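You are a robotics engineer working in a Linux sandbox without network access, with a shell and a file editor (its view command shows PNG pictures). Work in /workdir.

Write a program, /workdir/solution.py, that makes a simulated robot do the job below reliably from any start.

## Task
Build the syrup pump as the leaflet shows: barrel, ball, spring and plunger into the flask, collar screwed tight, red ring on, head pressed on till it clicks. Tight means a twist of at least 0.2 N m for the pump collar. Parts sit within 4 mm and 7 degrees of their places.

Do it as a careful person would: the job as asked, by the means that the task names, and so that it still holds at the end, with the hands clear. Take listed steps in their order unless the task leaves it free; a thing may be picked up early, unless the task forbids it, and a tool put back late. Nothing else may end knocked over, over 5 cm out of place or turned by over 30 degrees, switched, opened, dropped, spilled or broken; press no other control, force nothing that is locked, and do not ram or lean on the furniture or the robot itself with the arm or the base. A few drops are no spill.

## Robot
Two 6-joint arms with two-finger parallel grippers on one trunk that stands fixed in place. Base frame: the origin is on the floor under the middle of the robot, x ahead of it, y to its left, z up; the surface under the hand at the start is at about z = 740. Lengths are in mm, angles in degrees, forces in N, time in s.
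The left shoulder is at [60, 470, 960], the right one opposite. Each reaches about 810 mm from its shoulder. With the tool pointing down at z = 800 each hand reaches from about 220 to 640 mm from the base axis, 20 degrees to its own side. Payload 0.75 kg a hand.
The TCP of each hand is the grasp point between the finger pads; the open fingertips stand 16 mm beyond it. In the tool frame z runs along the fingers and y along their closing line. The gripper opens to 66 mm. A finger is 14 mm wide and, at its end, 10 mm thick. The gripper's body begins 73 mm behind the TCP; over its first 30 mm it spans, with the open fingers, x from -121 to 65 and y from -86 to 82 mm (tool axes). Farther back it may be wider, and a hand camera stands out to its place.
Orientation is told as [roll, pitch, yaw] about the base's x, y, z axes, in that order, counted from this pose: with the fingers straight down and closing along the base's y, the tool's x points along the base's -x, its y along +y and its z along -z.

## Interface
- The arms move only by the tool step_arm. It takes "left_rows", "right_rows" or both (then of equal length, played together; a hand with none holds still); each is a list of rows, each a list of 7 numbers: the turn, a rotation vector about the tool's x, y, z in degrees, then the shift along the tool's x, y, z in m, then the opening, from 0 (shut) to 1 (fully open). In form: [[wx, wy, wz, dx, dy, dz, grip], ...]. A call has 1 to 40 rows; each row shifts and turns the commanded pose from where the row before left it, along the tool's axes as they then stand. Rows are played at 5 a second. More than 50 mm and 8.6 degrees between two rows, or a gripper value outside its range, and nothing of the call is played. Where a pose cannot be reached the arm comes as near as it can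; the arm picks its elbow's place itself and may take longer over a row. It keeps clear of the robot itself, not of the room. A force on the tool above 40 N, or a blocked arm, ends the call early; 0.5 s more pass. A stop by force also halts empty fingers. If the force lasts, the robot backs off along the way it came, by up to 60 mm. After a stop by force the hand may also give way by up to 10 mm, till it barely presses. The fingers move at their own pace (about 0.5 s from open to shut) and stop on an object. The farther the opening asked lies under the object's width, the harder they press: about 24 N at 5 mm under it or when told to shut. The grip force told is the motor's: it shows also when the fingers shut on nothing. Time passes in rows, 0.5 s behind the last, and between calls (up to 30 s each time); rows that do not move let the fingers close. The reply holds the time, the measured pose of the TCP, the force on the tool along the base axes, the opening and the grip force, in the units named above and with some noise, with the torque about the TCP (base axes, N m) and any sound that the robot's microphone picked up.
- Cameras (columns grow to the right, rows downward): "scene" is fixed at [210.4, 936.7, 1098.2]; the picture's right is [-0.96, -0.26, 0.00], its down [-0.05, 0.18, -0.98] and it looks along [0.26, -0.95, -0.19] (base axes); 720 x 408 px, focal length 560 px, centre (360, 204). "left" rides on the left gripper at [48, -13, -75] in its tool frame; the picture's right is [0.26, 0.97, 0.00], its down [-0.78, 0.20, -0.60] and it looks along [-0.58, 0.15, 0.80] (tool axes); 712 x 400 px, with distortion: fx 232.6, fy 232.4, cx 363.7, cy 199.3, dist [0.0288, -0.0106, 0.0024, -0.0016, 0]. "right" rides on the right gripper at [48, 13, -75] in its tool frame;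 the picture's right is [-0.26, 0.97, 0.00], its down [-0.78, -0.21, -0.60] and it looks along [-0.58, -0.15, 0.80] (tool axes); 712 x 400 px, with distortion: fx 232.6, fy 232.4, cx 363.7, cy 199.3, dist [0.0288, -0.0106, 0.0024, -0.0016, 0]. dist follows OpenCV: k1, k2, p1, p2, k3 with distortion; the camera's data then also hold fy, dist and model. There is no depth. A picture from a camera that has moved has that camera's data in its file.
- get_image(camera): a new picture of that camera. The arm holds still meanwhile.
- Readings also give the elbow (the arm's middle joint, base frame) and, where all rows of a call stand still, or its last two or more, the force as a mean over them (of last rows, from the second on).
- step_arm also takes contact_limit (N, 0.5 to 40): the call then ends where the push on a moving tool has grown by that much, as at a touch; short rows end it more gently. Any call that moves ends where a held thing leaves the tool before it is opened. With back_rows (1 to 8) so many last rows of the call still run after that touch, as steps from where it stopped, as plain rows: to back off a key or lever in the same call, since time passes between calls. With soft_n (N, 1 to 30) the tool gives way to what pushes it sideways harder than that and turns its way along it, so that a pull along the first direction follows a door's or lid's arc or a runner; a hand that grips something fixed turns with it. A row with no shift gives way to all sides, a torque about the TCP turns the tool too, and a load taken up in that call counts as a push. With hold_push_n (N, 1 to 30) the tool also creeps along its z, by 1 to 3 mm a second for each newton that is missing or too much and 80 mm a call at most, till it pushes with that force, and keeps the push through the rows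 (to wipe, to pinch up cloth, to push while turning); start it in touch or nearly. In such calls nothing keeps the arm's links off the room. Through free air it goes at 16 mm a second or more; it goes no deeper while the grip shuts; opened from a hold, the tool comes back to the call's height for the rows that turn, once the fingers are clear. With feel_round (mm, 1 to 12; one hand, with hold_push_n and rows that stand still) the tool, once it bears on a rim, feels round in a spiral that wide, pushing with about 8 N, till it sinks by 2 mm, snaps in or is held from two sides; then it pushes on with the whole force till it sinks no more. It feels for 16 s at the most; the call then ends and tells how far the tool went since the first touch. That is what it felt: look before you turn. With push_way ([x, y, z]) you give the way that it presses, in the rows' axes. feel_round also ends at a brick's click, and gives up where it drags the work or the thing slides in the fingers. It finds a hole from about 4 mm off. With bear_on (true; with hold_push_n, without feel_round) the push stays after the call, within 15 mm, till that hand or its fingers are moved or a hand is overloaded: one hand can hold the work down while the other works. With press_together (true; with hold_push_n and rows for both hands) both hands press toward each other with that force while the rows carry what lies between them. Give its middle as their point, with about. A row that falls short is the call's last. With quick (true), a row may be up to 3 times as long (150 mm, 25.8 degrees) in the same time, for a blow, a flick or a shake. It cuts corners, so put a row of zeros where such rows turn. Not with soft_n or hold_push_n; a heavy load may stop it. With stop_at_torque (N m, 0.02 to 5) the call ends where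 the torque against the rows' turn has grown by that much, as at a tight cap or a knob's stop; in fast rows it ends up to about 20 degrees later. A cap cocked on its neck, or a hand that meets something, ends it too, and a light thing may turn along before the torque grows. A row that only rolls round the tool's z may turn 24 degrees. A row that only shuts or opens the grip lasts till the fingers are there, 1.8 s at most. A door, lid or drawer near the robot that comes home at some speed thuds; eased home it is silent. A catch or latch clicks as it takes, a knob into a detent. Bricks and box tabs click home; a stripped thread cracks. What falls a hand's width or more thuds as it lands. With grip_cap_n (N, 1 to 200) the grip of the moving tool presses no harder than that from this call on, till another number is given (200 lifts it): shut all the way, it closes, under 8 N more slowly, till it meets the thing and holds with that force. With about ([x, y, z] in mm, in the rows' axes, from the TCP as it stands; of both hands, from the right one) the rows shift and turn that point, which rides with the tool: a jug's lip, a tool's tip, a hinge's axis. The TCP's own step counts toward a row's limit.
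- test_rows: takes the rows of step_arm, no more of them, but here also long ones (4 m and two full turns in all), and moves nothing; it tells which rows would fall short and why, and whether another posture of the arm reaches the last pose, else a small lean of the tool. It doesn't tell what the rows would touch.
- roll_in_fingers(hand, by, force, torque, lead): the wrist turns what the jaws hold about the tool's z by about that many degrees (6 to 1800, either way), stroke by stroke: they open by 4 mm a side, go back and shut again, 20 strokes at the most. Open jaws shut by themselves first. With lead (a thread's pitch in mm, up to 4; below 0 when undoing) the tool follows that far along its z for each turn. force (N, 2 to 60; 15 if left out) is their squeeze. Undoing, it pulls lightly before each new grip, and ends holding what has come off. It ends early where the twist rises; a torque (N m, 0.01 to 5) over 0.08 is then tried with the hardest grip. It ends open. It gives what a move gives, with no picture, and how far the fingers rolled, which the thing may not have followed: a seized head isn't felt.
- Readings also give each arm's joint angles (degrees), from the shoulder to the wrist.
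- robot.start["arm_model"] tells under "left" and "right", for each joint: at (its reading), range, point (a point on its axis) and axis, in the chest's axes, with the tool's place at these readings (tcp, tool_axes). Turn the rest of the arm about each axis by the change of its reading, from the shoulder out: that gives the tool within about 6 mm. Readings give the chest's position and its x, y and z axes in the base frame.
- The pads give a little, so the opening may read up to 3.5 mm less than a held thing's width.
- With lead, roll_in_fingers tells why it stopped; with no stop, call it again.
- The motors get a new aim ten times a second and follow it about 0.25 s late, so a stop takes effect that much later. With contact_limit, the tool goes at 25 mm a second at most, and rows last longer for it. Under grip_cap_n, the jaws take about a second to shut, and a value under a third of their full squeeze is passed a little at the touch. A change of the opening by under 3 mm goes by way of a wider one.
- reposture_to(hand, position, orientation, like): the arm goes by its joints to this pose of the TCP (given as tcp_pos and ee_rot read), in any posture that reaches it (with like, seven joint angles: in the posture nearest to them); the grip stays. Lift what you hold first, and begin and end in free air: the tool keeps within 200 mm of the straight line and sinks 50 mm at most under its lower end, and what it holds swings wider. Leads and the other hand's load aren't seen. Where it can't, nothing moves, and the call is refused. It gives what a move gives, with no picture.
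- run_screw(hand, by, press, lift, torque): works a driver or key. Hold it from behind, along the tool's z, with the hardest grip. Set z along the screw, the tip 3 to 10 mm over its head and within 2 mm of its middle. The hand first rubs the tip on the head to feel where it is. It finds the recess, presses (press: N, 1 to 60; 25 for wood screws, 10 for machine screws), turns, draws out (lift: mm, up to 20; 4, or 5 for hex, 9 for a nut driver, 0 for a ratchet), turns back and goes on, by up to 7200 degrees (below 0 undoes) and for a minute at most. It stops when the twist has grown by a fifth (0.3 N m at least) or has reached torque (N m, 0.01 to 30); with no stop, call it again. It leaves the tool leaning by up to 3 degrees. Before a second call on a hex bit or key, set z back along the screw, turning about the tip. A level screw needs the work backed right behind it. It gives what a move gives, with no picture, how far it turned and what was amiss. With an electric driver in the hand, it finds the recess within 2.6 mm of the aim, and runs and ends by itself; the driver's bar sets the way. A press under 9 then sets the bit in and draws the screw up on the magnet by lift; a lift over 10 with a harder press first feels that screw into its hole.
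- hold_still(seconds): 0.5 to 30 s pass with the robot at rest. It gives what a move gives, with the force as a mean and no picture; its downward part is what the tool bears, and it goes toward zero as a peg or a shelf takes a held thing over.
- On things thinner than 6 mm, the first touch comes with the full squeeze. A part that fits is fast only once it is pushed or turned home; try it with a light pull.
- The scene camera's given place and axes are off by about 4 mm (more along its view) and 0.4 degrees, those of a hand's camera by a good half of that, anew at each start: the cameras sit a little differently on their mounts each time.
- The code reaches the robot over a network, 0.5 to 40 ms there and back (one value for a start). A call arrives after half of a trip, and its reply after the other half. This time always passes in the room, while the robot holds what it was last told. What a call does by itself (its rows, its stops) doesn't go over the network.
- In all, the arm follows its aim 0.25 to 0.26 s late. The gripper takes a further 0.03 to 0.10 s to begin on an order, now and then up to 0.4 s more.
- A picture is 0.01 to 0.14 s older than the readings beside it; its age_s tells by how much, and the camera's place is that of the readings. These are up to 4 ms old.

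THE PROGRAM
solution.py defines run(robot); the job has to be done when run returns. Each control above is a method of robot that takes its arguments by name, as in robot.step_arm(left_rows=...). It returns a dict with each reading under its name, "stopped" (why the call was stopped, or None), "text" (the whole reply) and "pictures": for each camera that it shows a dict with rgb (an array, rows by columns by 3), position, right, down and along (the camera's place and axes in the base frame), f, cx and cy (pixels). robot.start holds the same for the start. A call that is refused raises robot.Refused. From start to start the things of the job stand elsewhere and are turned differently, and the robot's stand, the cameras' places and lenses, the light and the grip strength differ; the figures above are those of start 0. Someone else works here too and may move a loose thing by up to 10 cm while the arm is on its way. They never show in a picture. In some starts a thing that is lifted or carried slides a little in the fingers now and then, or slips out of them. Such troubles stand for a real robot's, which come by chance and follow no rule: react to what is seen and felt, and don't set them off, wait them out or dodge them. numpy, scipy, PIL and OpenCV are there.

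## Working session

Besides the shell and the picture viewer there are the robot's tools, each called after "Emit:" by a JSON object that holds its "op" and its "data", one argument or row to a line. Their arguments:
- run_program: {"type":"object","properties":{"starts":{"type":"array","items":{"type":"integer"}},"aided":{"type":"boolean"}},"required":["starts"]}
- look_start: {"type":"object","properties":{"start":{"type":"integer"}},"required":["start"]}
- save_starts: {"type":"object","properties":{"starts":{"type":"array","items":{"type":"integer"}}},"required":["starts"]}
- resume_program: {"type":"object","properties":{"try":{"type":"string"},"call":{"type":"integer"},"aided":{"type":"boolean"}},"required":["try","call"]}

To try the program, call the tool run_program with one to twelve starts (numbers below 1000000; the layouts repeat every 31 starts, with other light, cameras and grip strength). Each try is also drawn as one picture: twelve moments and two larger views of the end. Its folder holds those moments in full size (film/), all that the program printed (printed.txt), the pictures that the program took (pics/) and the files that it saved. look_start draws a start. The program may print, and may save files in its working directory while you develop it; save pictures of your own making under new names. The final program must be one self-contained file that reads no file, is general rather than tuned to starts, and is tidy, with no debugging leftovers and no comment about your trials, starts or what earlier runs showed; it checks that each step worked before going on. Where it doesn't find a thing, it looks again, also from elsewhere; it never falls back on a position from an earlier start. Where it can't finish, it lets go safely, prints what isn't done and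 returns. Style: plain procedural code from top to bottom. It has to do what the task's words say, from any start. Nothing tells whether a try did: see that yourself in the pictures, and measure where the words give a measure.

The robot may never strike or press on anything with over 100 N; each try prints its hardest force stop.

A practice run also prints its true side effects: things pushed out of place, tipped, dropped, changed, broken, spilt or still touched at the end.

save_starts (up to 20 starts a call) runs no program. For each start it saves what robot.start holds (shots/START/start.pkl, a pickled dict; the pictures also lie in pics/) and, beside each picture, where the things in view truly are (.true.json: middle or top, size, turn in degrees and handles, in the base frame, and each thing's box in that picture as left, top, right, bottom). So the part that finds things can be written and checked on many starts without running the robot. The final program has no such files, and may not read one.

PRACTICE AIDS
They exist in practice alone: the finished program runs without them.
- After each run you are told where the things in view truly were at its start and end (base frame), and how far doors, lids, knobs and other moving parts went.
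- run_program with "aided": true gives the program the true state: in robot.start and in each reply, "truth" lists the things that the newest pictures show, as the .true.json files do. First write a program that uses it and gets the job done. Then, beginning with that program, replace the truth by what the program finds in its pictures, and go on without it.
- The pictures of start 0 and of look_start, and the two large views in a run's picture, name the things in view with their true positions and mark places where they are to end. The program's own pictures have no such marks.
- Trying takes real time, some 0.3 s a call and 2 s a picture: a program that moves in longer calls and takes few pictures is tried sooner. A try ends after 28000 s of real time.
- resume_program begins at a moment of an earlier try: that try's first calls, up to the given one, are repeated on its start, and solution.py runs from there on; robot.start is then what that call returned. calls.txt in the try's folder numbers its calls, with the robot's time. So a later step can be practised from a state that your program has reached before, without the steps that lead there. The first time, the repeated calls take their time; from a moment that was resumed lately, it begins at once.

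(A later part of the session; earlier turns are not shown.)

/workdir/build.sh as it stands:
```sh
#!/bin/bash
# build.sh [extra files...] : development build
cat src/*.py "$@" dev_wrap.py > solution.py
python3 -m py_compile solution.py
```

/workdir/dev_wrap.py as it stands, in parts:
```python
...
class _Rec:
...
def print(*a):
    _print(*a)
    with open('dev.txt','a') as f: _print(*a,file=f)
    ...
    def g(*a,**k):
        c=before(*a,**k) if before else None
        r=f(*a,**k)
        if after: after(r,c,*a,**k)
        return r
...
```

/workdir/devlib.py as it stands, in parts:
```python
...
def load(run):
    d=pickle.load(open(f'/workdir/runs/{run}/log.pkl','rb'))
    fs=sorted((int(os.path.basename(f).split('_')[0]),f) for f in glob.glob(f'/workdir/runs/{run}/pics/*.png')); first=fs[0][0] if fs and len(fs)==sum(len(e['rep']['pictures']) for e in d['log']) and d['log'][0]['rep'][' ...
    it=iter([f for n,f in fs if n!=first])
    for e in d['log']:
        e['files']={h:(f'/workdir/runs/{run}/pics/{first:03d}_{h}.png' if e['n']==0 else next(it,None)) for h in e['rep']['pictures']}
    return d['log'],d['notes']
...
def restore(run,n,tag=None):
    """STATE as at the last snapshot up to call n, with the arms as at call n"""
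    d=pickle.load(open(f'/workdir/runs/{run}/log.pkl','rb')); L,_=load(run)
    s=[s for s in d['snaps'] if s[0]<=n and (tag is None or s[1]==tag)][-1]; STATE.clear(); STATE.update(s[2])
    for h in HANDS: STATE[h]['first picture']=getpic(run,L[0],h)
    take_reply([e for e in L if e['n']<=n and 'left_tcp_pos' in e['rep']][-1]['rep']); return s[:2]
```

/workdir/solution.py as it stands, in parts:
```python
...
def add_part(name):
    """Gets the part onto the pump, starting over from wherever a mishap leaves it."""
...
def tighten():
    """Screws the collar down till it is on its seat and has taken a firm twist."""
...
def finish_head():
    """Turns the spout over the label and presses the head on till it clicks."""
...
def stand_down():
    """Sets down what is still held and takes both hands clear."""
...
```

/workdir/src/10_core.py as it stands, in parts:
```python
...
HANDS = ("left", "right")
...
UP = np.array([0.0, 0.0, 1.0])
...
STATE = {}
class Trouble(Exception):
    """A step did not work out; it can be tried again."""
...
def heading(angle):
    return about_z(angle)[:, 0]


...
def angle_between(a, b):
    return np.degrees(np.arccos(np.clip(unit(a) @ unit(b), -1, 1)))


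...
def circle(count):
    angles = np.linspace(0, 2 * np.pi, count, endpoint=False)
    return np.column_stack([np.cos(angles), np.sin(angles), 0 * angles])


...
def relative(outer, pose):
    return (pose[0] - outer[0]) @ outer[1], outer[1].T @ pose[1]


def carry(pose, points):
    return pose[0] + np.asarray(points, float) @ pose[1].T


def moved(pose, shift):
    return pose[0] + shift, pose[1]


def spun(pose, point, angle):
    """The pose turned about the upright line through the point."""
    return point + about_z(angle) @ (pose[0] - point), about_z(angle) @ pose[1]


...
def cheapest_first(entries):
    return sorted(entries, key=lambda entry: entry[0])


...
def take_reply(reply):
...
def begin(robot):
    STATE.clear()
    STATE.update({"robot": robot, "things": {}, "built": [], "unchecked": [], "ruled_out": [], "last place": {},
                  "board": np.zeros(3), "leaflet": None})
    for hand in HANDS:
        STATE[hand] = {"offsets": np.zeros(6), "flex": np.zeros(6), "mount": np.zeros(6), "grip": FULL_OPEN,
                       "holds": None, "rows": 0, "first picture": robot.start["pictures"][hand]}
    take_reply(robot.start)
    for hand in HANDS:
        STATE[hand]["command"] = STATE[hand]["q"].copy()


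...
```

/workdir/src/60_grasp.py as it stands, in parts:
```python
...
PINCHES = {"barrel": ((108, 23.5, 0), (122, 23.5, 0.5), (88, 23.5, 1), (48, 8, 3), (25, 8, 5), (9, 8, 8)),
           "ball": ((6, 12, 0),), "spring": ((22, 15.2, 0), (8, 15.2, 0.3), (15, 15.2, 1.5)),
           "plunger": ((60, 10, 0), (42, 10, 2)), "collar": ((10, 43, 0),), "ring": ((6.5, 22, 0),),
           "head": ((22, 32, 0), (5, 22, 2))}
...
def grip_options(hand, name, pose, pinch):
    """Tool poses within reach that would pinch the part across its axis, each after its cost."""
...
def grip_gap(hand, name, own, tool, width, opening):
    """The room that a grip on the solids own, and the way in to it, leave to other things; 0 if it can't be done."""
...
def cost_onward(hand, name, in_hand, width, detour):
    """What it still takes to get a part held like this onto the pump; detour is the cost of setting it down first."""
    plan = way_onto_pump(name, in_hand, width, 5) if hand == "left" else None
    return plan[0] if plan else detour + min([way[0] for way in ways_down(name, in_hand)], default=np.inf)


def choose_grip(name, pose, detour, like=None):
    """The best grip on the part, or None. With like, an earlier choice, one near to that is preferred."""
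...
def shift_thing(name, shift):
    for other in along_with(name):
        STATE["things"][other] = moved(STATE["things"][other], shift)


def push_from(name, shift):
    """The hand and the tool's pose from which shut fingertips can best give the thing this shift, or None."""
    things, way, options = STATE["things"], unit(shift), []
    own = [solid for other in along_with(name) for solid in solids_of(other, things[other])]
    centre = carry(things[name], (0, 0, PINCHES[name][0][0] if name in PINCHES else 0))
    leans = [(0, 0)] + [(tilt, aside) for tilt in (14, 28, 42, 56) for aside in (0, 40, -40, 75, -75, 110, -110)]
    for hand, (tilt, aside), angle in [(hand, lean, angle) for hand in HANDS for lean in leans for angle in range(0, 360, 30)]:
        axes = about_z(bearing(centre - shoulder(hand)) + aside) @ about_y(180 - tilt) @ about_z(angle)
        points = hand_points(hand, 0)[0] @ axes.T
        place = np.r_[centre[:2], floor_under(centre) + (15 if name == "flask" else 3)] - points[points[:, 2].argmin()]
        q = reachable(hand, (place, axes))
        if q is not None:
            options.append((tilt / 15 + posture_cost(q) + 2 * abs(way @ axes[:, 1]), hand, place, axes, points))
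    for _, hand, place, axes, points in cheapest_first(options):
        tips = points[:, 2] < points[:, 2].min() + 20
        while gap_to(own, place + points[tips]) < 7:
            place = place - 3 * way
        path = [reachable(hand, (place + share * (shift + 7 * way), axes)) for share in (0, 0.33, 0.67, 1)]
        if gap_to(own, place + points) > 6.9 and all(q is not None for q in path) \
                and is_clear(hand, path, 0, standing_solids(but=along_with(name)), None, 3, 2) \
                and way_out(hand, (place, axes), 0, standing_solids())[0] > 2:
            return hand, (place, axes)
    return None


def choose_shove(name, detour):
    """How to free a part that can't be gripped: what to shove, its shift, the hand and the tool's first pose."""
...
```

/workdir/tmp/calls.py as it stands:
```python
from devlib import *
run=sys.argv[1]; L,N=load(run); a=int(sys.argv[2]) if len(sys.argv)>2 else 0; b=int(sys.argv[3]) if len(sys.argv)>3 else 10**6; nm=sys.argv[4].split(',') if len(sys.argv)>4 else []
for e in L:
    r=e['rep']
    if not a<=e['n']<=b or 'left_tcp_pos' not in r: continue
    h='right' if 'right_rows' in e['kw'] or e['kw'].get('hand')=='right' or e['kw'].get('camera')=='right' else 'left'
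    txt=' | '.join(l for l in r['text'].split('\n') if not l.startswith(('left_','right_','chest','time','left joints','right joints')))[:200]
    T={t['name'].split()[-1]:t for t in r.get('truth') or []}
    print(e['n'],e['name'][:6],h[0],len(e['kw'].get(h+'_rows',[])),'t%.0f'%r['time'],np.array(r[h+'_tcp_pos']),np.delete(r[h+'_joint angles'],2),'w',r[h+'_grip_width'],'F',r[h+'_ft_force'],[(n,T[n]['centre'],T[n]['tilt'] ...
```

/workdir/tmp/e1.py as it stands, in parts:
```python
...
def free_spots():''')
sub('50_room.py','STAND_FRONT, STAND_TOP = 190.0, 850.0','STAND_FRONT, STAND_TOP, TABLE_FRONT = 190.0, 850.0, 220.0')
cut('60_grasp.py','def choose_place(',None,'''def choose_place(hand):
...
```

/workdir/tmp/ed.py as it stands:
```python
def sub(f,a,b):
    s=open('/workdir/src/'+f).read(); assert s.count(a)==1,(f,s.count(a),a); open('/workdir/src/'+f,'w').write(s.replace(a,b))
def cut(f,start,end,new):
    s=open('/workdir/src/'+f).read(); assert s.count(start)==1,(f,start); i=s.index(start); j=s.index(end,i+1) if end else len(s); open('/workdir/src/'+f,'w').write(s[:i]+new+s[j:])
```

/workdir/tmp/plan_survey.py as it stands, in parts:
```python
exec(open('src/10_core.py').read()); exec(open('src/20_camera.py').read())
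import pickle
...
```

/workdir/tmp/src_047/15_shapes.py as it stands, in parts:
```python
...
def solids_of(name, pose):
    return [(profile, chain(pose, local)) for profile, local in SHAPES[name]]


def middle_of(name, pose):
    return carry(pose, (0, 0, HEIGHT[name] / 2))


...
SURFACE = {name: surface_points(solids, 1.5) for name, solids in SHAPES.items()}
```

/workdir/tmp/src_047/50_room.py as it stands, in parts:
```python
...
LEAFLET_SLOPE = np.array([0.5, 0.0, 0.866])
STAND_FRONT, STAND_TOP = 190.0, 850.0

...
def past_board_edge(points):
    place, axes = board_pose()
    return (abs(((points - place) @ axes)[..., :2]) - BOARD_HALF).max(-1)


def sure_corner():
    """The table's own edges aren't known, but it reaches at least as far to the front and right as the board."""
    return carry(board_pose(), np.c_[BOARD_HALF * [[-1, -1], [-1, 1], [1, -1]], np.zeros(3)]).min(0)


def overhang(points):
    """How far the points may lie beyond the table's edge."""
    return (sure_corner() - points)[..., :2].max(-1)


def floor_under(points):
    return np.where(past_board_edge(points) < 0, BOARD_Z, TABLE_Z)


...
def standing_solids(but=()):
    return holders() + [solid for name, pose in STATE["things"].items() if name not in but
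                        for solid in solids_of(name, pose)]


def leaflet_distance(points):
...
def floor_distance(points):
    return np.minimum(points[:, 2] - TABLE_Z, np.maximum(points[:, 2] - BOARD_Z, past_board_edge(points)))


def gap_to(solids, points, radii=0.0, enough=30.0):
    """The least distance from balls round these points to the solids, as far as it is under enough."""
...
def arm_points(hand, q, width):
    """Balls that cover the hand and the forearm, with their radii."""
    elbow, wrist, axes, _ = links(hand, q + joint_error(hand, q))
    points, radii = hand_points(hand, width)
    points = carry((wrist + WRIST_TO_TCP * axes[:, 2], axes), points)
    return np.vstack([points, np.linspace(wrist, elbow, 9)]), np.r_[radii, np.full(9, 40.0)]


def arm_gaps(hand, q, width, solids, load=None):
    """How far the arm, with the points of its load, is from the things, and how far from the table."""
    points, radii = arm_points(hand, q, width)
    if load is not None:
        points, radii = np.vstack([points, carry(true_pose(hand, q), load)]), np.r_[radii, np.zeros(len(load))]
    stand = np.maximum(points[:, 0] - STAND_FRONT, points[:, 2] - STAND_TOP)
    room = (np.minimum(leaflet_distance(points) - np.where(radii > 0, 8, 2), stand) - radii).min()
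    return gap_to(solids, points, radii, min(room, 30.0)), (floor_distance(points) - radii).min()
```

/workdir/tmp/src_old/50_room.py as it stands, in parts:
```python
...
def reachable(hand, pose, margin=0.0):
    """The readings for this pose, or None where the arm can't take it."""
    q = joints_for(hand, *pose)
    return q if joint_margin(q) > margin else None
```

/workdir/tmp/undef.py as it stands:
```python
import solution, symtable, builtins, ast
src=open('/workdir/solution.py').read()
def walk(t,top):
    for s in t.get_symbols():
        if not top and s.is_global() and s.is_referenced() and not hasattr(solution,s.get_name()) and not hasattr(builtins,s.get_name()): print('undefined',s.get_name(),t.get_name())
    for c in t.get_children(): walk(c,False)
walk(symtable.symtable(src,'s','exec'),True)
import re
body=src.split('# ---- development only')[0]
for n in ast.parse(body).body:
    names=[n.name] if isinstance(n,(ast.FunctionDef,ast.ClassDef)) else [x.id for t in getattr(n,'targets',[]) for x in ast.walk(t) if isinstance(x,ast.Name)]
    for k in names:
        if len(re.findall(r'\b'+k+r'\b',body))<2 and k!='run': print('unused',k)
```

View /workdir/tmp/a.png

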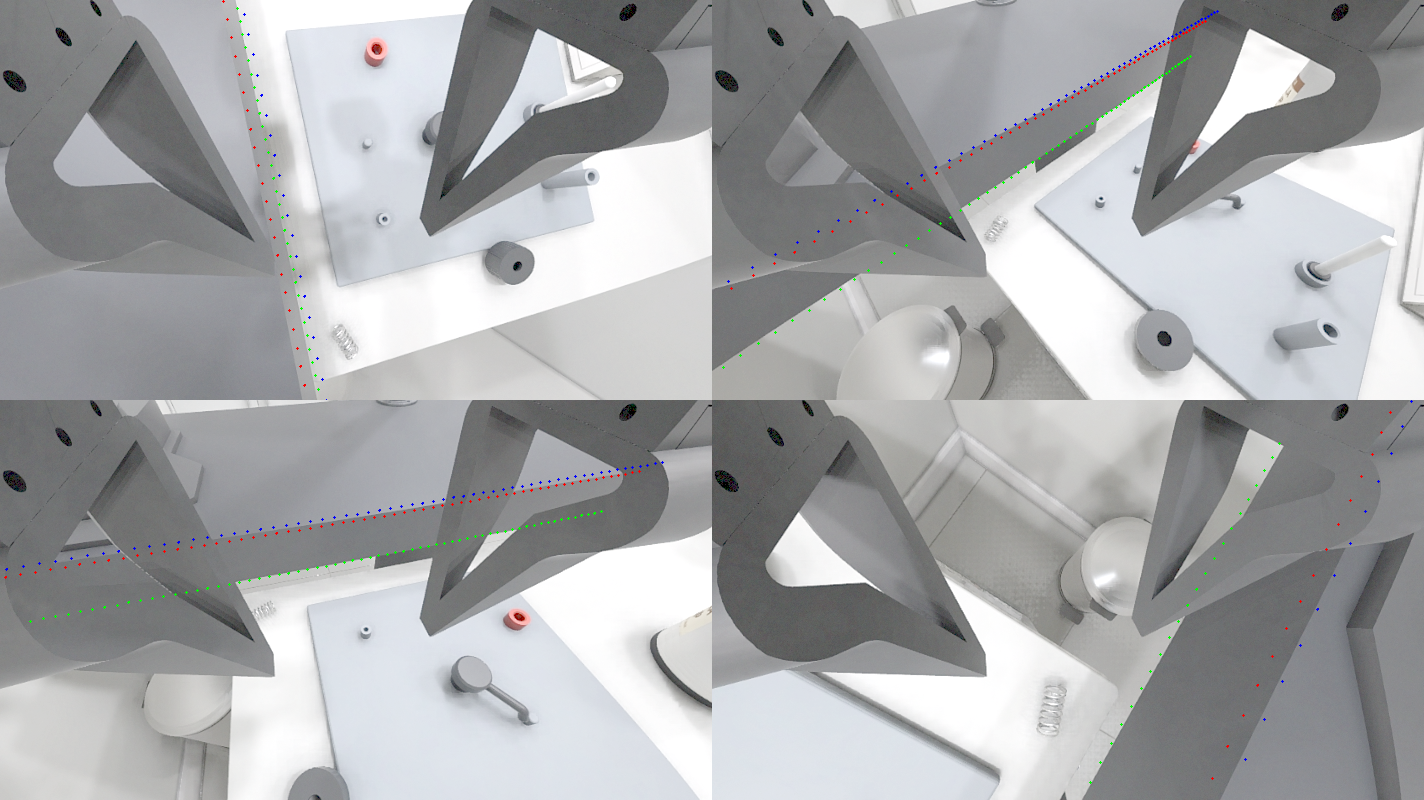

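```bash
cd /workdir/tmp; cat > e.py <<'EOF'
from ed import *
f='50_room.py'
sub(f,"STAND_FRONT, STAND_TOP = 190.0, 850.0","STAND_FRONT, STAND_UNDERSIDE, STAND_TOP = 190.0, 766.0, 850.0")
sub(f,"stand = np.maximum(points[:, 0] - STAND_FRONT, points[:, 2] - STAND_TOP)","stand = np.max([points[:, 0] - STAND_FRONT, STAND_UNDERSIDE - points[:, 2], points[:, 2] - STAND_TOP], 0)")
EOF
python3 e.py; cd ..; cat py; cat devlib.py | head -30; cat > tmp/t2.py <<'EOF'
from devlib import *
import time
run='052_start252'
print(restore(run,265,'take spring'))
T=STATE['things']
print(choose_grip('spring',T['spring'],6))
for s in 30*circle(12):
    r=push_from('spring',s); print(s.round(), r and (r[1][0],r[1][1][:,2],reachable(r[0],r[1]).round(),arm_gaps(r[0],reachable(r[0],r[1]),0,standing_solids(but=('spring',)))))
t=time.time(); print(choose_shove('spring',6),time.time()-t)
EOF
./py tmp/t2.py
```

```text
#!/bin/bash
rm -f /workdir/tmp/a.png
cd /workdir; OMP_NUM_THREADS=1 OPENBLAS_NUM_THREADS=1 PYTHONPATH=$PYTHONPATH:/workdir exec python3 "$@"
import glob, pickle, os, sys
for _f in sorted(glob.glob('/workdir/src/*.py')): exec(compile(open(_f).read(),_f,'exec'))
np.set_printoptions(precision=2,suppress=True,linewidth=200)
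def load(run):
    d=pickle.load(open(f'/workdir/runs/{run}/log.pkl','rb'))
    fs=sorted((int(os.path.basename(f).split('_')[0]),f) for f in glob.glob(f'/workdir/runs/{run}/pics/*.png')); first=fs[0][0] if fs and len(fs)==sum(len(e['rep']['pictures']) for e in d['log']) and d['log'][0]['rep']['pictures'] else -1
    it=iter([f for n,f in fs if n!=first])
    for e in d['log']:
        e['files']={h:(f'/workdir/runs/{run}/pics/{first:03d}_{h}.png' if e['n']==0 else next(it,None)) for h in e['rep']['pictures']}
    return d['log'],d['notes']
def getpic(run,e,h):
    p=dict(e['rep']['pictures'][h]); p['rgb']=cv2.imread(e['files'][h])[...,::-1].copy(); return p
def reset():
    STATE.clear(); STATE.update({'things':{},'built':[],'ruled_out':[],'unchecked':[],'last place':{},'leaflet':None,'board':np.zeros(3)})
    for h in HANDS: STATE[h]={"offsets": np.zeros(6), "flex": np.zeros(6), "mount": np.zeros(6), "grip": 66.0,"holds":None,"lost":False}
def views_of(run,only=None,cal=False):
    L,_=load(run); reset(); out=[]
    for e in L:
        if 'left_tcp_pos' in e['rep']: take_reply(e['rep'])
        for h in e['rep']['pictures']:
            if h in HANDS and (only is None or e['n'] in only):
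                if cal and e['cal']:
                    for g in HANDS: STATE[g].update({k:e['cal'][g][k] for k in('offsets','flex','mount')})
                v=make_view(h,getpic(run,e,h)); v['n']=e['n']; out.append(v)
    return out
def truths(run):
    T={}
    for e in load(run)[0]:
        for t in e['rep'].get('truth') or []: T[t['name'].split()[-1]]=t
    return T
(265, 'take spring')
None
[30.  0.  0.] None
[26. 15.  0.] None
[15. 26.  0.] (array([ 209.25, -355.91,  758.31]), array([-0.59,  0.31, -0.74]), array([ 12.,  29., 137.,  30.,  53., -84.]), (np.float64(5.778749262191411), np.float64(2.995003096007281)))
[ 0. 30.  0.] (array([ 219.99, -363.94,  758.45]), array([-0.59,  0.31, -0.74]), array([ 10.,  29., 135.,  28.,  55.,  66.]), (np.float64(4.149772987624431), np.float64(2.994512463097294)))
[-15.  26.   0.] (array([ 234.09, -358.06,  756.64]), array([-0.59,  0.31, -0.74]), array([ 11.,  31., 131.,  28.,  56.,   7.]), (np.float64(26.290013440991828), np.float64(2.9947730393017764)))
[-26.  15.   0.] (array([ 245.48, -350.77,  756.64]), array([-0.59,  0.31, -0.74]), array([ 12.,  32., 129.,  28.,  58.,   9.]), (30.0, np.float64(2.9949729384522925)))
[-30.   0.   0.] (array([ 249.19, -334.25,  757.84]), array([-0.59,  0.31, -0.74]), array([ 14.,  32., 127.,  29.,  58., -20.]), (np.float64(7.876780545804795), np.float64(2.9957922665053047)))
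[-26. -15.   0.] (array([ 244.03, -322.21,  758.45]), array([-0.59,  0.31, -0.74]), array([ 17.,  32., 128.,  31.,  58., -49.]), (np.float64(5.579660846361776), np.float64(2.9967970479170845)))
[-15. -26.   0.] (array([ 237.75, -306.55,  758.31]), array([-0.59,  0.31, -0.74]), array([ 20.,  32., 128.,  34.,  57., -78.]), (np.float64(24.715326703852895), np.float64(2.9975448131385747)))
[ -0. -30.   0.] (array([ 219.99, -297.94,  758.45]), array([-0.59,  0.31, -0.74]), array([ 23.,  31., 131.,  36.,  55.,  71.]), (np.float64(4.148479370845422), np.float64(2.9956334381698753)))
[ 15. -26.   0.] None
[ 26. -15.   0.] NoneTraceback (most recent call last):
  File "/workdir/tmp/t2.py", line 9, in <module>
    t=time.time(); print(choose_shove('spring',6),time.time()-t)
                         ~~~~~~~~~~~~^^^^^^^^^^^^
  File "/workdir/src/60_grasp.py", line 265, in choose_shove
    raise Trouble(f"there is no way to get at the {name}")
devlib.Trouble: there is no way to get at the spring
```

```bash
cd /workdir; sed -i 's/for aside in (0, 40, -40, 75, -75, 110, -110)\]/for aside in (0, 40, -40, 75, -75, 110, -110, 145, -145)]/' src/60_grasp.py; cat > tmp/t2.py <<'EOF'
from devlib import *
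import time
run='052_start252'
print(restore(run,265,'take spring'))
T=STATE['things']; name='spring'
points=carry(T[name],SURFACE[name][::10])
for L in (30,55):
  for s in L*circle(12)[[0,1,2,3,11]]:
    swept = np.vstack([points + share * s for share in (0.33, 0.67, 1)])
    r=push_from('spring',s); print(s.round(), floor_distance(swept).min()+2, overhang(swept).max()-overhang(points).max(),r and (r[1][0],r[1][1][:,2],reachable(r[0],r[1]).round(),arm_gaps(r[0],reachable(r[0],r[1]),0,standing_solids(but=('spring',)))))
    shift_thing(name,s); g=choose_grip(name,T[name],6); shift_thing(name,-s); print('     ',g and (g['cost'],g['gap']))
t=time.time(); print(choose_shove('spring',6),time.time()-t)
EOF
./py tmp/t2.py
```

```text
(265, 'take spring')
[30.  0.  0.] 2.004809747327158 0.0 None
      (np.float64(30.60259806950406), np.float64(2.459443583936718))
[26. 15.  0.] 2.004809747327158 -4.949999999999989 None
      (np.float64(30.65618654014167), np.float64(2.4556118105557516))
[15. 26.  0.] 2.004809747327158 -8.57365149746596 (array([ 206.14, -356.74,  758.45]), array([-0.66, -0.08, -0.74]), array([ 26.,  31., 129.,  12.,  60., -59.]), (np.float64(4.53976287095972), np.float64(2.9949053081406873)))
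      None
[ 0. 30.  0.] 2.004809747327158 -9.899999999999977 (array([ 217.35, -362.63,  759.99]), array([-0.47, -0.06, -0.88]), array([ 26.,  23., 136.,  10.,  48.,  63.]), (np.float64(3.2517924235474993), np.float64(2.993358452752659)))
      None
[ 26. -15.   0.] 2.004809747327158 15.0 None
      (np.float64(30.61838276527776), np.float64(2.4562187050208877))
[55.  0.  0.] 2.004809747327158 0.0 None
      (np.float64(14.387961077027654), np.float64(15.386272803976453))
[48. 27.  0.] 2.004809747327158 -9.074999999999989 None
      (np.float64(15.565134949049575), np.float64(13.803013170061007))
[28. 48.  0.] -5.516407410346574 -15.718361078687565 (array([ 206.14, -356.74,  758.45]), array([-0.66, -0.08, -0.74]), array([ 26.,  31., 129.,  12.,  60., -59.]), (np.float64(4.539762870959294), np.float64(2.9949053081409147)))
      None
[ 0. 55.  0.] -1.3239004735316087 -18.149999999999977 (array([ 217.35, -362.63,  759.99]), array([-0.47, -0.06, -0.88]), array([ 26.,  23., 136.,  10.,  48.,  63.]), (np.float64(3.251792423547272), np.float64(2.9933584527524317)))
      None
[ 48. -28.   0.] 2.004809747327158 27.5 None
      (np.float64(15.482071317254599), np.float64(13.803024978827779))Traceback (most recent call last):
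  File "/workdir/tmp/t2.py", line 12, in <module>
    t=time.time(); print(choose_shove('spring',6),time.time()-t)
                         ~~~~~~~~~~~~^^^^^^^^^^^^
  File "/workdir/src/60_grasp.py", line 265, in choose_shove
    raise Trouble(f"there is no way to get at the {name}")
devlib.Trouble: there is no way to get at the spring
```

```bash
cd /workdir/tmp; cat > e.py <<'EOF'
from ed import *
f='50_room.py'
sub(f,"STAND_FRONT, STAND_UNDERSIDE, STAND_TOP = 190.0, 766.0, 850.0","STAND_FRONT, STAND_UNDERSIDE, STAND_TOP = 180.0, 766.0, 850.0")
sub(f,"    stand = np.max([points[:, 0] - STAND_FRONT, STAND_UNDERSIDE - points[:, 2], points[:, 2] - STAND_TOP], 0)",
"    x, _, z = points.T\n    stand = np.max([x - STAND_FRONT - STATE[\"stand margin\"], STAND_UNDERSIDE - z, z - STAND_TOP], 0)")
sub('10_core.py','''"board": np.zeros(3), "leaflet": None})''','''"board": np.zeros(3), "leaflet": None, "stand margin": 10.0})''')
sub('60_grasp.py','''    raise Trouble(f"there is no way to get at the {name}")''','''    STATE["stand margin"] = 0.0
    raise Trouble(f"there is no way to get at the {name}")''')
EOF
python3 e.py; cd ..; sed -i "s/STATE.update({'things':{},'built':\[\]/STATE.update({'stand margin':10.0,'things':{},'built':[]/" devlib.py; grep -n "def restore" -A14 devlib.py
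cat > exp/gen.py <<'EOF'
def _resume(robot):
    d=_pickle.load(open(f'/workdir/runs/{_RUN}/log.pkl','rb'))
    s=[s for s in d['snaps'] if s[1]==_TAG and s[0]==_CALL][0]
    STATE.clear(); STATE['stand margin']=10.0; STATE.update(s[2]); STATE['robot']=robot
    p=_pickle.load(open(f'/workdir/shots/{_RUN.split("start")[1]}/start.pkl','rb'))['pictures']
    for h in HANDS: STATE[h]['first picture']=p[h]
    take_reply(robot.start)
    for name in _PARTS:
        if name not in STATE['built']: add_part(name)
        if name=='collar': tighten()
        if name=='head': finish_head()
        print(name,'done')
    stand_down()
EOF
(cat src/*.py dev_wrap.py exp/gen.py; echo "_RUN,_TAG,_CALL,_PARTS='052_start252','take spring',254,['spring']") > solution.py; python3 -m py_compile solution.py
```

```text
67:def restore(run,n,tag=None):
68-    """STATE as at the last snapshot up to call n, with the arms as at call n"""
69-    d=pickle.load(open(f'/workdir/runs/{run}/log.pkl','rb')); L,_=load(run)
70-    s=[s for s in d['snaps'] if s[0]<=n and (tag is None or s[1]==tag)][-1]; STATE.clear(); STATE.update(s[2])
71-    for h in HANDS: STATE[h]['first picture']=getpic(run,L[0],h)
72-    take_reply([e for e in L if e['n']<=n and 'left_tcp_pos' in e['rep']][-1]['rep']); return s[:2]
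```

Emit:
{"op": "save_starts", "data": {
  "starts": [252]
}}

```text
shots/252: start.pkl, pics/000_scene.true.json, pics/000_right.true.json, pics/000_left.true.json
```

Emit:
{"op": "resume_program", "data": {
  "try": "052_start252",
  "call": 254,
  "aided": true
}}

```text
start 252: the program ran to its end; ended at 604 s after 108 calls; force stops 0; side effects: none; picture: runs/054_start252/film.png
truly, at the start (base frame, mm): syrup flask middle [401.0, 123.0, 815.0], turned -89.0 degrees; pump barrel middle [319.0, -207.0, 760.0], turned 60.0 degrees; valve ball middle [508.0, -146.0, 754.0], turned -78.0 degrees; pump spring middle [275.0, -289.0, 747.0], turned 0.0 degrees; pump plunger middle [480.0, -130.0, 785.0], turned -90.0 degrees; portion ring middle [303.0, -38.0, 754.0], turned -131.0 degrees; pump collar middle [405.0, -287.0, 754.0], turned -53.0 degrees; pump head middle [366.0, -121.0, 762.0], turned 124.0 degrees; pump parts board middle [375.0, -135.0, 766.0], turned -90.0 degrees; pump leaflet middle [647.0, 115.0, 873.0], turned -90.0 degrees
truly, at the end (base frame, mm): syrup flask middle [401.0, 123.0, 815.0], turned -89.0 degrees; pump barrel middle [401.0, 123.0, 824.0], turned 98.0 degrees; valve ball middle [401.0, 123.0, 832.0], turned -39.0 degrees; pump spring middle [401.0, 124.0, 854.0], turned 69.0 degrees; pump plunger middle [480.0, -130.0, 785.0], turned -90.0 degrees; portion ring middle [303.0, -38.0, 754.0], turned -131.0 degrees; pump collar middle [405.0, -287.0, 754.0], turned -53.0 degrees; pump head middle [366.0, -121.0, 762.0], turned 124.0 degrees; scrap tray middle [435.0, 710.0, 755.0], turned -90.0 degrees
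there is no way to get at the spring
spring done
```

```bash
cd /workdir; sed -i 's/STATE.clear(); STATE.update(s\[2\])$/STATE.clear(); STATE["stand margin"]=10.0; STATE.update(s[2])/' devlib.py; cut -c1-170 runs/054_start252/dev.txt; python3 tmp/calls.py 054_start252 15 45 | cut -c1-190
```

```text
[0 373s] == add spring
[11 390s] sight spring moved [ 2.23 -2.28  0.01] ax [ 0.34 -0.94 -0.  ] like 0.26
there is no way to get at the spring
[11 390s] regain
[24 436s] sight spring moved [-0.9   2.87  0.03] ax [ 0.34 -0.94 -0.  ] like 0.25
[24 436s] SHOVE spring ('spring', array([25.98, 15.  ,  0.  ]), 'right') tilt 42
[35 468s] took spring []
[44 486s] sight spring moved [-10.25  -4.28  -0.01] ax [ 0.36 -0.93 -0.  ] like 0.36
[44 486s] grip right cost 32.7 gap 2.5 pinch (22, 15.2) tilt 16
[52 502s] sight spring moved [-0.03 -2.12  0.02] ax [ 0.37 -0.93 -0.01] like 0.33
[52 502s] grip right cost 30.7 gap 2.5 pinch (22, 15.2) tilt 16
[60 513s] load spring like 0.35 d [-0.73 -0.14  0.  ] lean -90.1>-90.1 y 0.0 w 13.8 <err [-1.4 -2.5 -0.1] tilt 90/90>
[60 513s] took spring [('right', 13.8, 32.9)]
[60 513s] put down right
[63 536s] load spring like 0.35 d [ 0.03 -0.11 -0.  ] lean 89.9>89.9 y -0.0 w 13.8 <err [ 2.1 -3.8 -0.3] tilt 90/89>
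[67 542s] let go spring held at [2.16 0.77 0.12] F [3.1, 4.4, 1.2]
[79 561s] sight spring moved [3.06 1.19 0.03] ax [-0.94  0.34  0.  ] like 0.30
[79 561s] grip left cost 10.3 gap 12.7 pinch (22, 15.2) tilt 35
[87 573s] load spring like 0.34 d [ 0.13 -0.06  0.  ] lean 55.1>55.1 y -0.0 w 14.2 <err [ 2.5 -6.1 -0.1] tilt 90/90>
[87 573s] took spring [('left', 14.2, 32.8)]
[87 573s] put on spring lean 55 angle 45 end 137
[94 584s] load spring like 0.53 d [0.29 0.02 0.  ] lean 55.1>55.1 y 0.0 w 14.2 <err [ 3.7 -5.6 -0.8] tilt 0/179>
[94 584s] pump True d [ 1.22  0.48 -1.01] like 0.49 
[100 590s] load spring like 0.50 d [0.03 0.07 0.  ] lean 55.1>55.1 y -0.0 w 14.2 <err [ 3.7 -6.4 -0.7] tilt 0/179>
[100 590s] let go spring held at [ 0.26 -0.61 41.26] F [-3.7, 5.9, 1.9]
[106 598s] bore [1.   0.19]
[106 598s] in bore spring True <true d[0. 1.] low 99.0 tilt 180 relyaw 158>
spring done
[108 604s] END cpu 111
16 step_a r 11 t426 [ 214.7 -283.   830.8] [ 51.3  -1.9 142.3  -1.5  39.   44.2] w 65.9 F [3.2, 2.5, -2.2]  
17 step_a r 1 t427 [ 214.7 -283.   830.9] [ 51.3  -1.9 142.3  -1.5  39.   44.2] w 65.9 F [3.1, 2.5, -2.0]  
19 step_a r 16 t432 [ 247.8 -376.9  815. ] [ -0.2   9.4 142.8  35.8  53.6  23.6] w 65.9 F [1.0, 1.5, 1.4]  
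20 step_a r 1 t432 [ 247.3 -376.9  815. ] [ -0.3   9.4 142.9  35.8  53.6  23.5] w 65.9 F [1.8, 0.6, 1.5]  
22 step_a r 11 t435 [ 275.7 -324.9  814.7] [ 24.8  22.9 118.   12.6  71.7   9.6] w 65.9 F [-4.8, -1.2, 1.1]  
23 step_a r 1 t436 [ 275.8 -324.8  814.7] [ 24.8  22.9 118.   12.6  71.7   9.6] w 65.9 F [-2.9, -2.1, 0.1]  
25 step_a r 2 t449 [ 276.8 -324.   814.7] [ 24.9  23.  117.7  12.5  71.8   9.5] w 0.0 F [-1.6, -1.5, 1.3]  
26 repost r 0 t449 [ 276.9 -323.9  814.6] [ 24.9  23.  117.7  12.5  71.7   9.5] w 0.0 F [-0.2, -0.4, -0.3]  
27 step_a r 27 t455 [ 211.3 -359.7  782.9] [ 11.5  22.5 136.8  27.1  58.7 158.8] w 0.0 F [2.6, 2.4, -1.7]  
28 step_a r 6 t457 [ 195.3 -352.6  763.8] [ 13.7  25.9 139.1  30.7  53.5 156.2] w 0.0 F [3.0, -0.4, 1.8]  
29 step_a r 5 t459 [ 191.5 -350.7  758.3] [ 14.3  26.9 139.6  31.8  52.1 155.4] w 0.0 F [1.7, 0.4, 0.6]  
30 step_a r 1 t459 [ 189.8 -349.9  759.6] [ 14.4  27.  139.6  31.9  52.7 155.1] w 0.0 F [1.5, -0.8, 2.0]  
31 step_a r 1 t460 [ 189.4 -350.2  758.8] [ 14.4  27.2 139.6  31.9  52.6 155.1] w 0.0 F [1.3, -0.3, 1.6]  
32 step_a r 1 t461 [ 190.1 -350.6  756.9] [ 14.4  27.4 139.6  31.9  52.1 155.1] w 0.0 F [0.6, -0.6, 0.6]  
33 step_a r 19 t465 [ 221.8 -332.9  758.9] [ 16.2  29.3 132.1  31.2  56.7 159.4] w 0.0 F [-4.8, -1.9, 3.3]  
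34 step_a r 4 t466 [ 216.2 -334.5  759.1] [ 16.3  28.7 133.5  31.5  55.8 158.6] w 0.0 F [3.7, 1.4, -2.9]  
35 step_a r 8 t468 [ 216.  -335.7  795.4] [ 16.2  21.3 134.2  28.9  61.9 162.7] w 0.0 F [2.0, 0.9, -2.5]  
36 step_a r 2 t471 [ 215.8 -335.9  795.7] [ 16.2  21.2 134.2  28.9  62.  163. ] w 66.0 F [2.2, 1.0, -1.4]  
37 repost r 0 t472 [ 215.9 -336.1  795.7] [ 16.2  21.2 134.2  28.8  62.  163. ] w 66.0 F [0.2, -0.4, -1.3]  
38 step_a r 40 t481 [ 240.2 -348.5  802.5] [ 30.3  10.2 136.8   5.2  50.1 -59. ] w 66.0 F [1.3, 1.4, -2.4]  
39 step_a r 6 t483 [ 244.  -348.2  803.9] [ 31.9   9.2 137.3   2.3  48.7 -88. ] w 66.0 F [3.3, 1.8, -2.2]  
40 step_a r 1 t484 [ 243.9 -348.2  803.9] [ 31.9   9.2 137.3   2.3  48.7 -88. ] w 66.0 F [2.7, 0.9, -1.7]  
42 step_a r 5 t485 [ 260.9 -276.2  802.6] [ 41.   16.6 125.    5.1  53.2 -80.6] w 66.0 F [-2.6, -3.5, 0.8]  
43 step_a r 1 t486 [ 261.  -276.   802.6] [ 41.1  16.6 124.9   5.1  53.2 -80.6] w 66.0 F [-2.7, -3.3, 0.4]  
45 step_a r 2 t489 [ 261.4 -275.3  802.7] [ 41.1  16.7 124.8   5.1  53.2 -80.5] w 66.0 F [-2.4, -3.3, 1.2]  
```

```bash
cd /workdir; cat > tmp/mc.py <<'EOF'
from devlib import *
import time,copy
seed=int(sys.argv[1]); rng=np.random.default_rng(seed); T0=time.time()
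runs=sorted(os.path.basename(r) for r in glob.glob('/workdir/runs/04[678]_*')+glob.glob('/workdir/runs/052_*'))
runs=runs[seed%2::2]; rng.shuffle(runs); n=dict(grip=0,shove=0,late=0,none=0)
for run in runs:
    if time.time()-T0>float(sys.argv[2]): break
    D=pickle.load(open(f'/workdir/runs/{run}/log.pkl','rb'))
    for c,tag,s in D['snaps']:
        if not tag.startswith('add '): continue
        name=tag[4:]
        if name not in s['things'] or name=='plunger': continue
        for rep in range(2):
            STATE.clear(); STATE['stand margin']=10.0; STATE.update(copy.deepcopy(s)); T=STATE['things']
            for _ in range(50):
                mid=middle_of(name,T[name]); p=spun(T[name],mid,rng.uniform(0,360)); d=rng.uniform(50,100)*heading(rng.uniform(0,360))
                p=moved(p,d); pts=carry(p,SURFACE[name][::5]); e=past_board_edge(pts)
                if e.min()<0<e.max(): continue
                p=moved(p,(floor_under(middle_of(name,p))-pts[:,2].min())*UP); pts=carry(p,SURFACE[name][::5])
                if gap_to(standing_solids(but=(name,)),pts)>5 and leaflet_distance(pts).min()>5 and pts[:,0].min()>195 and pts[:,1].min()>sure_corner()[1]-80: break
            else: continue
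            T[name]=p
            if choose_grip(name,p,6): n['grip']+=1; continue
            t=time.time()
            try: r=choose_shove(name,6); k='shove'
            except Trouble:
                try: r=choose_grip(name,p,6) or choose_shove(name,6); k='late'
                except Trouble: k='none'
            n[k]+=1
            print(k,run,name,middle_of(name,p).round(),p[1][:,2],'flask',T['flask'][0].round(),'leaf %.0f'%leaflet_distance(pts).min(),'gap %.0f'%gap_to(standing_solids(but=(name,)),pts),'%.0fs'%(time.time()-t),flush=True)
            if k=='none': pickle.dump((name,copy.deepcopy(STATE)),open(f'/workdir/tmp/dead_{seed}_{n[k]}.pkl','wb'))
print(n)
EOF
(./py tmp/mc.py 0 450 > tmp/mc0.txt 2>&1 &) ; timeout 570 ./py tmp/mc.py 1 450 > tmp/mc1.txt 2>&1; sleep 5; cat tmp/mc0.txt tmp/mc1.txt
```

```text
shove 046_start219 ring [259. 258. 747.] [-0. -0.  1.] flask [311. 295. 739.] leaf 173 gap 6 26s
none 047_start232 head [ 714. -116.  755.] [-0.  0.  1.] flask [377. 229. 739.] leaf 138 gap 30 78s
shove 047_start213 ring [526. 138. 747.] [ 0. -0.  1.] flask [453. 176. 742.] leaf 78 gap 24 42s
none 046_start217 head [675. -66. 755.] [-0. -0.  1.] flask [579. 218. 740.] leaf 22 gap 30 83s
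shove 052_start250 ring [262. 248. 747.] [-0. -0.  1.] flask [312. 295. 740.] leaf 169 gap 10 49s
none 047_start231 barrel [658. -70. 752.] [ 0.65 -0.75  0.06] flask [422. 279. 740.] leaf 56 gap 30 127s
shove 047_start227 spring [228. -63. 748.] [-0.34  0.94  0.  ] flask [377. 274. 741.] leaf 328 gap 30 17s
{'grip': 195, 'shove': 2, 'late': 0, 'none': 1}
```

```bash
cd /workdir; sleep 20; cat tmp/mc0.txt | tail -2; cat > tmp/t2.py <<'EOF'
from devlib import *
from collections import Counter
for f in sorted(glob.glob('/workdir/tmp/dead_*.pkl')):
    name,S=pickle.load(open(f,'rb')); STATE.clear(); STATE.update(S); T=STATE['things']; p=T[name]
    print('==',f,name,middle_of(name,p),p[1][:,2],p[1][:,0],'leaflet',STATE['leaflet'][0],'board',STATE['board'])
    for h in HANDS:
        for pinch in PINCHES[name]:
            o=cheapest_first(grip_options(h,name,p,pinch)); 
            if not o: continue
            print(h,pinch,len(o),Counter((grip_gap(h,name,solids_of(name,p),t,pinch[1],pinch[1]+9)>0,cost_onward(h,name,relative(t,p),pinch[1],6)<np.inf) for c,t in o))
            for c,t in o[:4]:
                q=reachable(h,t); print('   %.1f'%c,'tilt %.0f'%angle_between(t[1][:,2],-UP),q.round(),np.round(arm_gaps(h,q,pinch[1]+9,standing_solids(but=(name,))),1),'own %.1f'%gap_to(solids_of(name,p),*arm_points(h,q,pinch[1]+9)),[reachable(h,moved(t,40*w),-1) is not None for w in (UP,-t[1][:,2])])
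    print([push_from(name,s) is not None for s in 30*circle(12)])
EOF
./py tmp/t2.py
```

```text
shove 047_start213 ring [526. 138. 747.] [ 0. -0.  1.] flask [453. 176. 742.] leaf 78 gap 24 42s
none 046_start217 head [675. -66. 755.] [-0. -0.  1.] flask [579. 218. 740.] leaf 22 gap 30 83s
== /workdir/tmp/dead_0_1.pkl head [ 714.23 -115.89  754.5 ] [-0.  0.  1.] [-0.76 -0.65  0.  ] leaflet [608.75 250.47 740.  ] board [423.07 -34.56   0.56]
[False, False, False, False, False, False, False, False, False, False, False, False]
== /workdir/tmp/dead_0_2.pkl head [675.42 -65.59 754.5 ] [-0. -0.  1.] [-0.15  0.99  0.  ] leaflet [666.53 221.96 740.  ] board [471.48 -16.98   1.94]
right (22, 32, 0) 9 Counter({(False, np.True_): 9})
   6.5 tilt 50 [31. 69. 44.  6. 19. -4.] [ 1.1 12.3] own -1.3 [True, False]
   7.3 tilt 55 [ 34.  68.  48. -43.  16.  51.] [-6.3  8.9] own -1.4 [True, False]
   7.5 tilt 55 [ 28.  68.  48.  53.  17. -58.] [-3.   8.9] own 0.6 [True, True]
   7.6 tilt 50 [  34.   69.   45.  -24.   22. -147.] [  4.7 -15.2] own -1.0 [True, True]
[False, False, False, False, False, False, False, False, False, False, False, False]
== /workdir/tmp/dead_1_1.pkl barrel [658.41 -69.82 751.73] [ 0.65 -0.75  0.06] [ 0.04 -0.05 -1.  ] leaflet [602.75 250.47 740.  ] board [427.02 -32.02   0.37]
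[False, False, False, False, False, False, False, False, False, False, False, False]
```

```bash
cd /workdir; pkill -f mc.py; python3 tmp/undef.py; ./build.sh; cp -r src tmp/src_055
```

```text
(no output)
```

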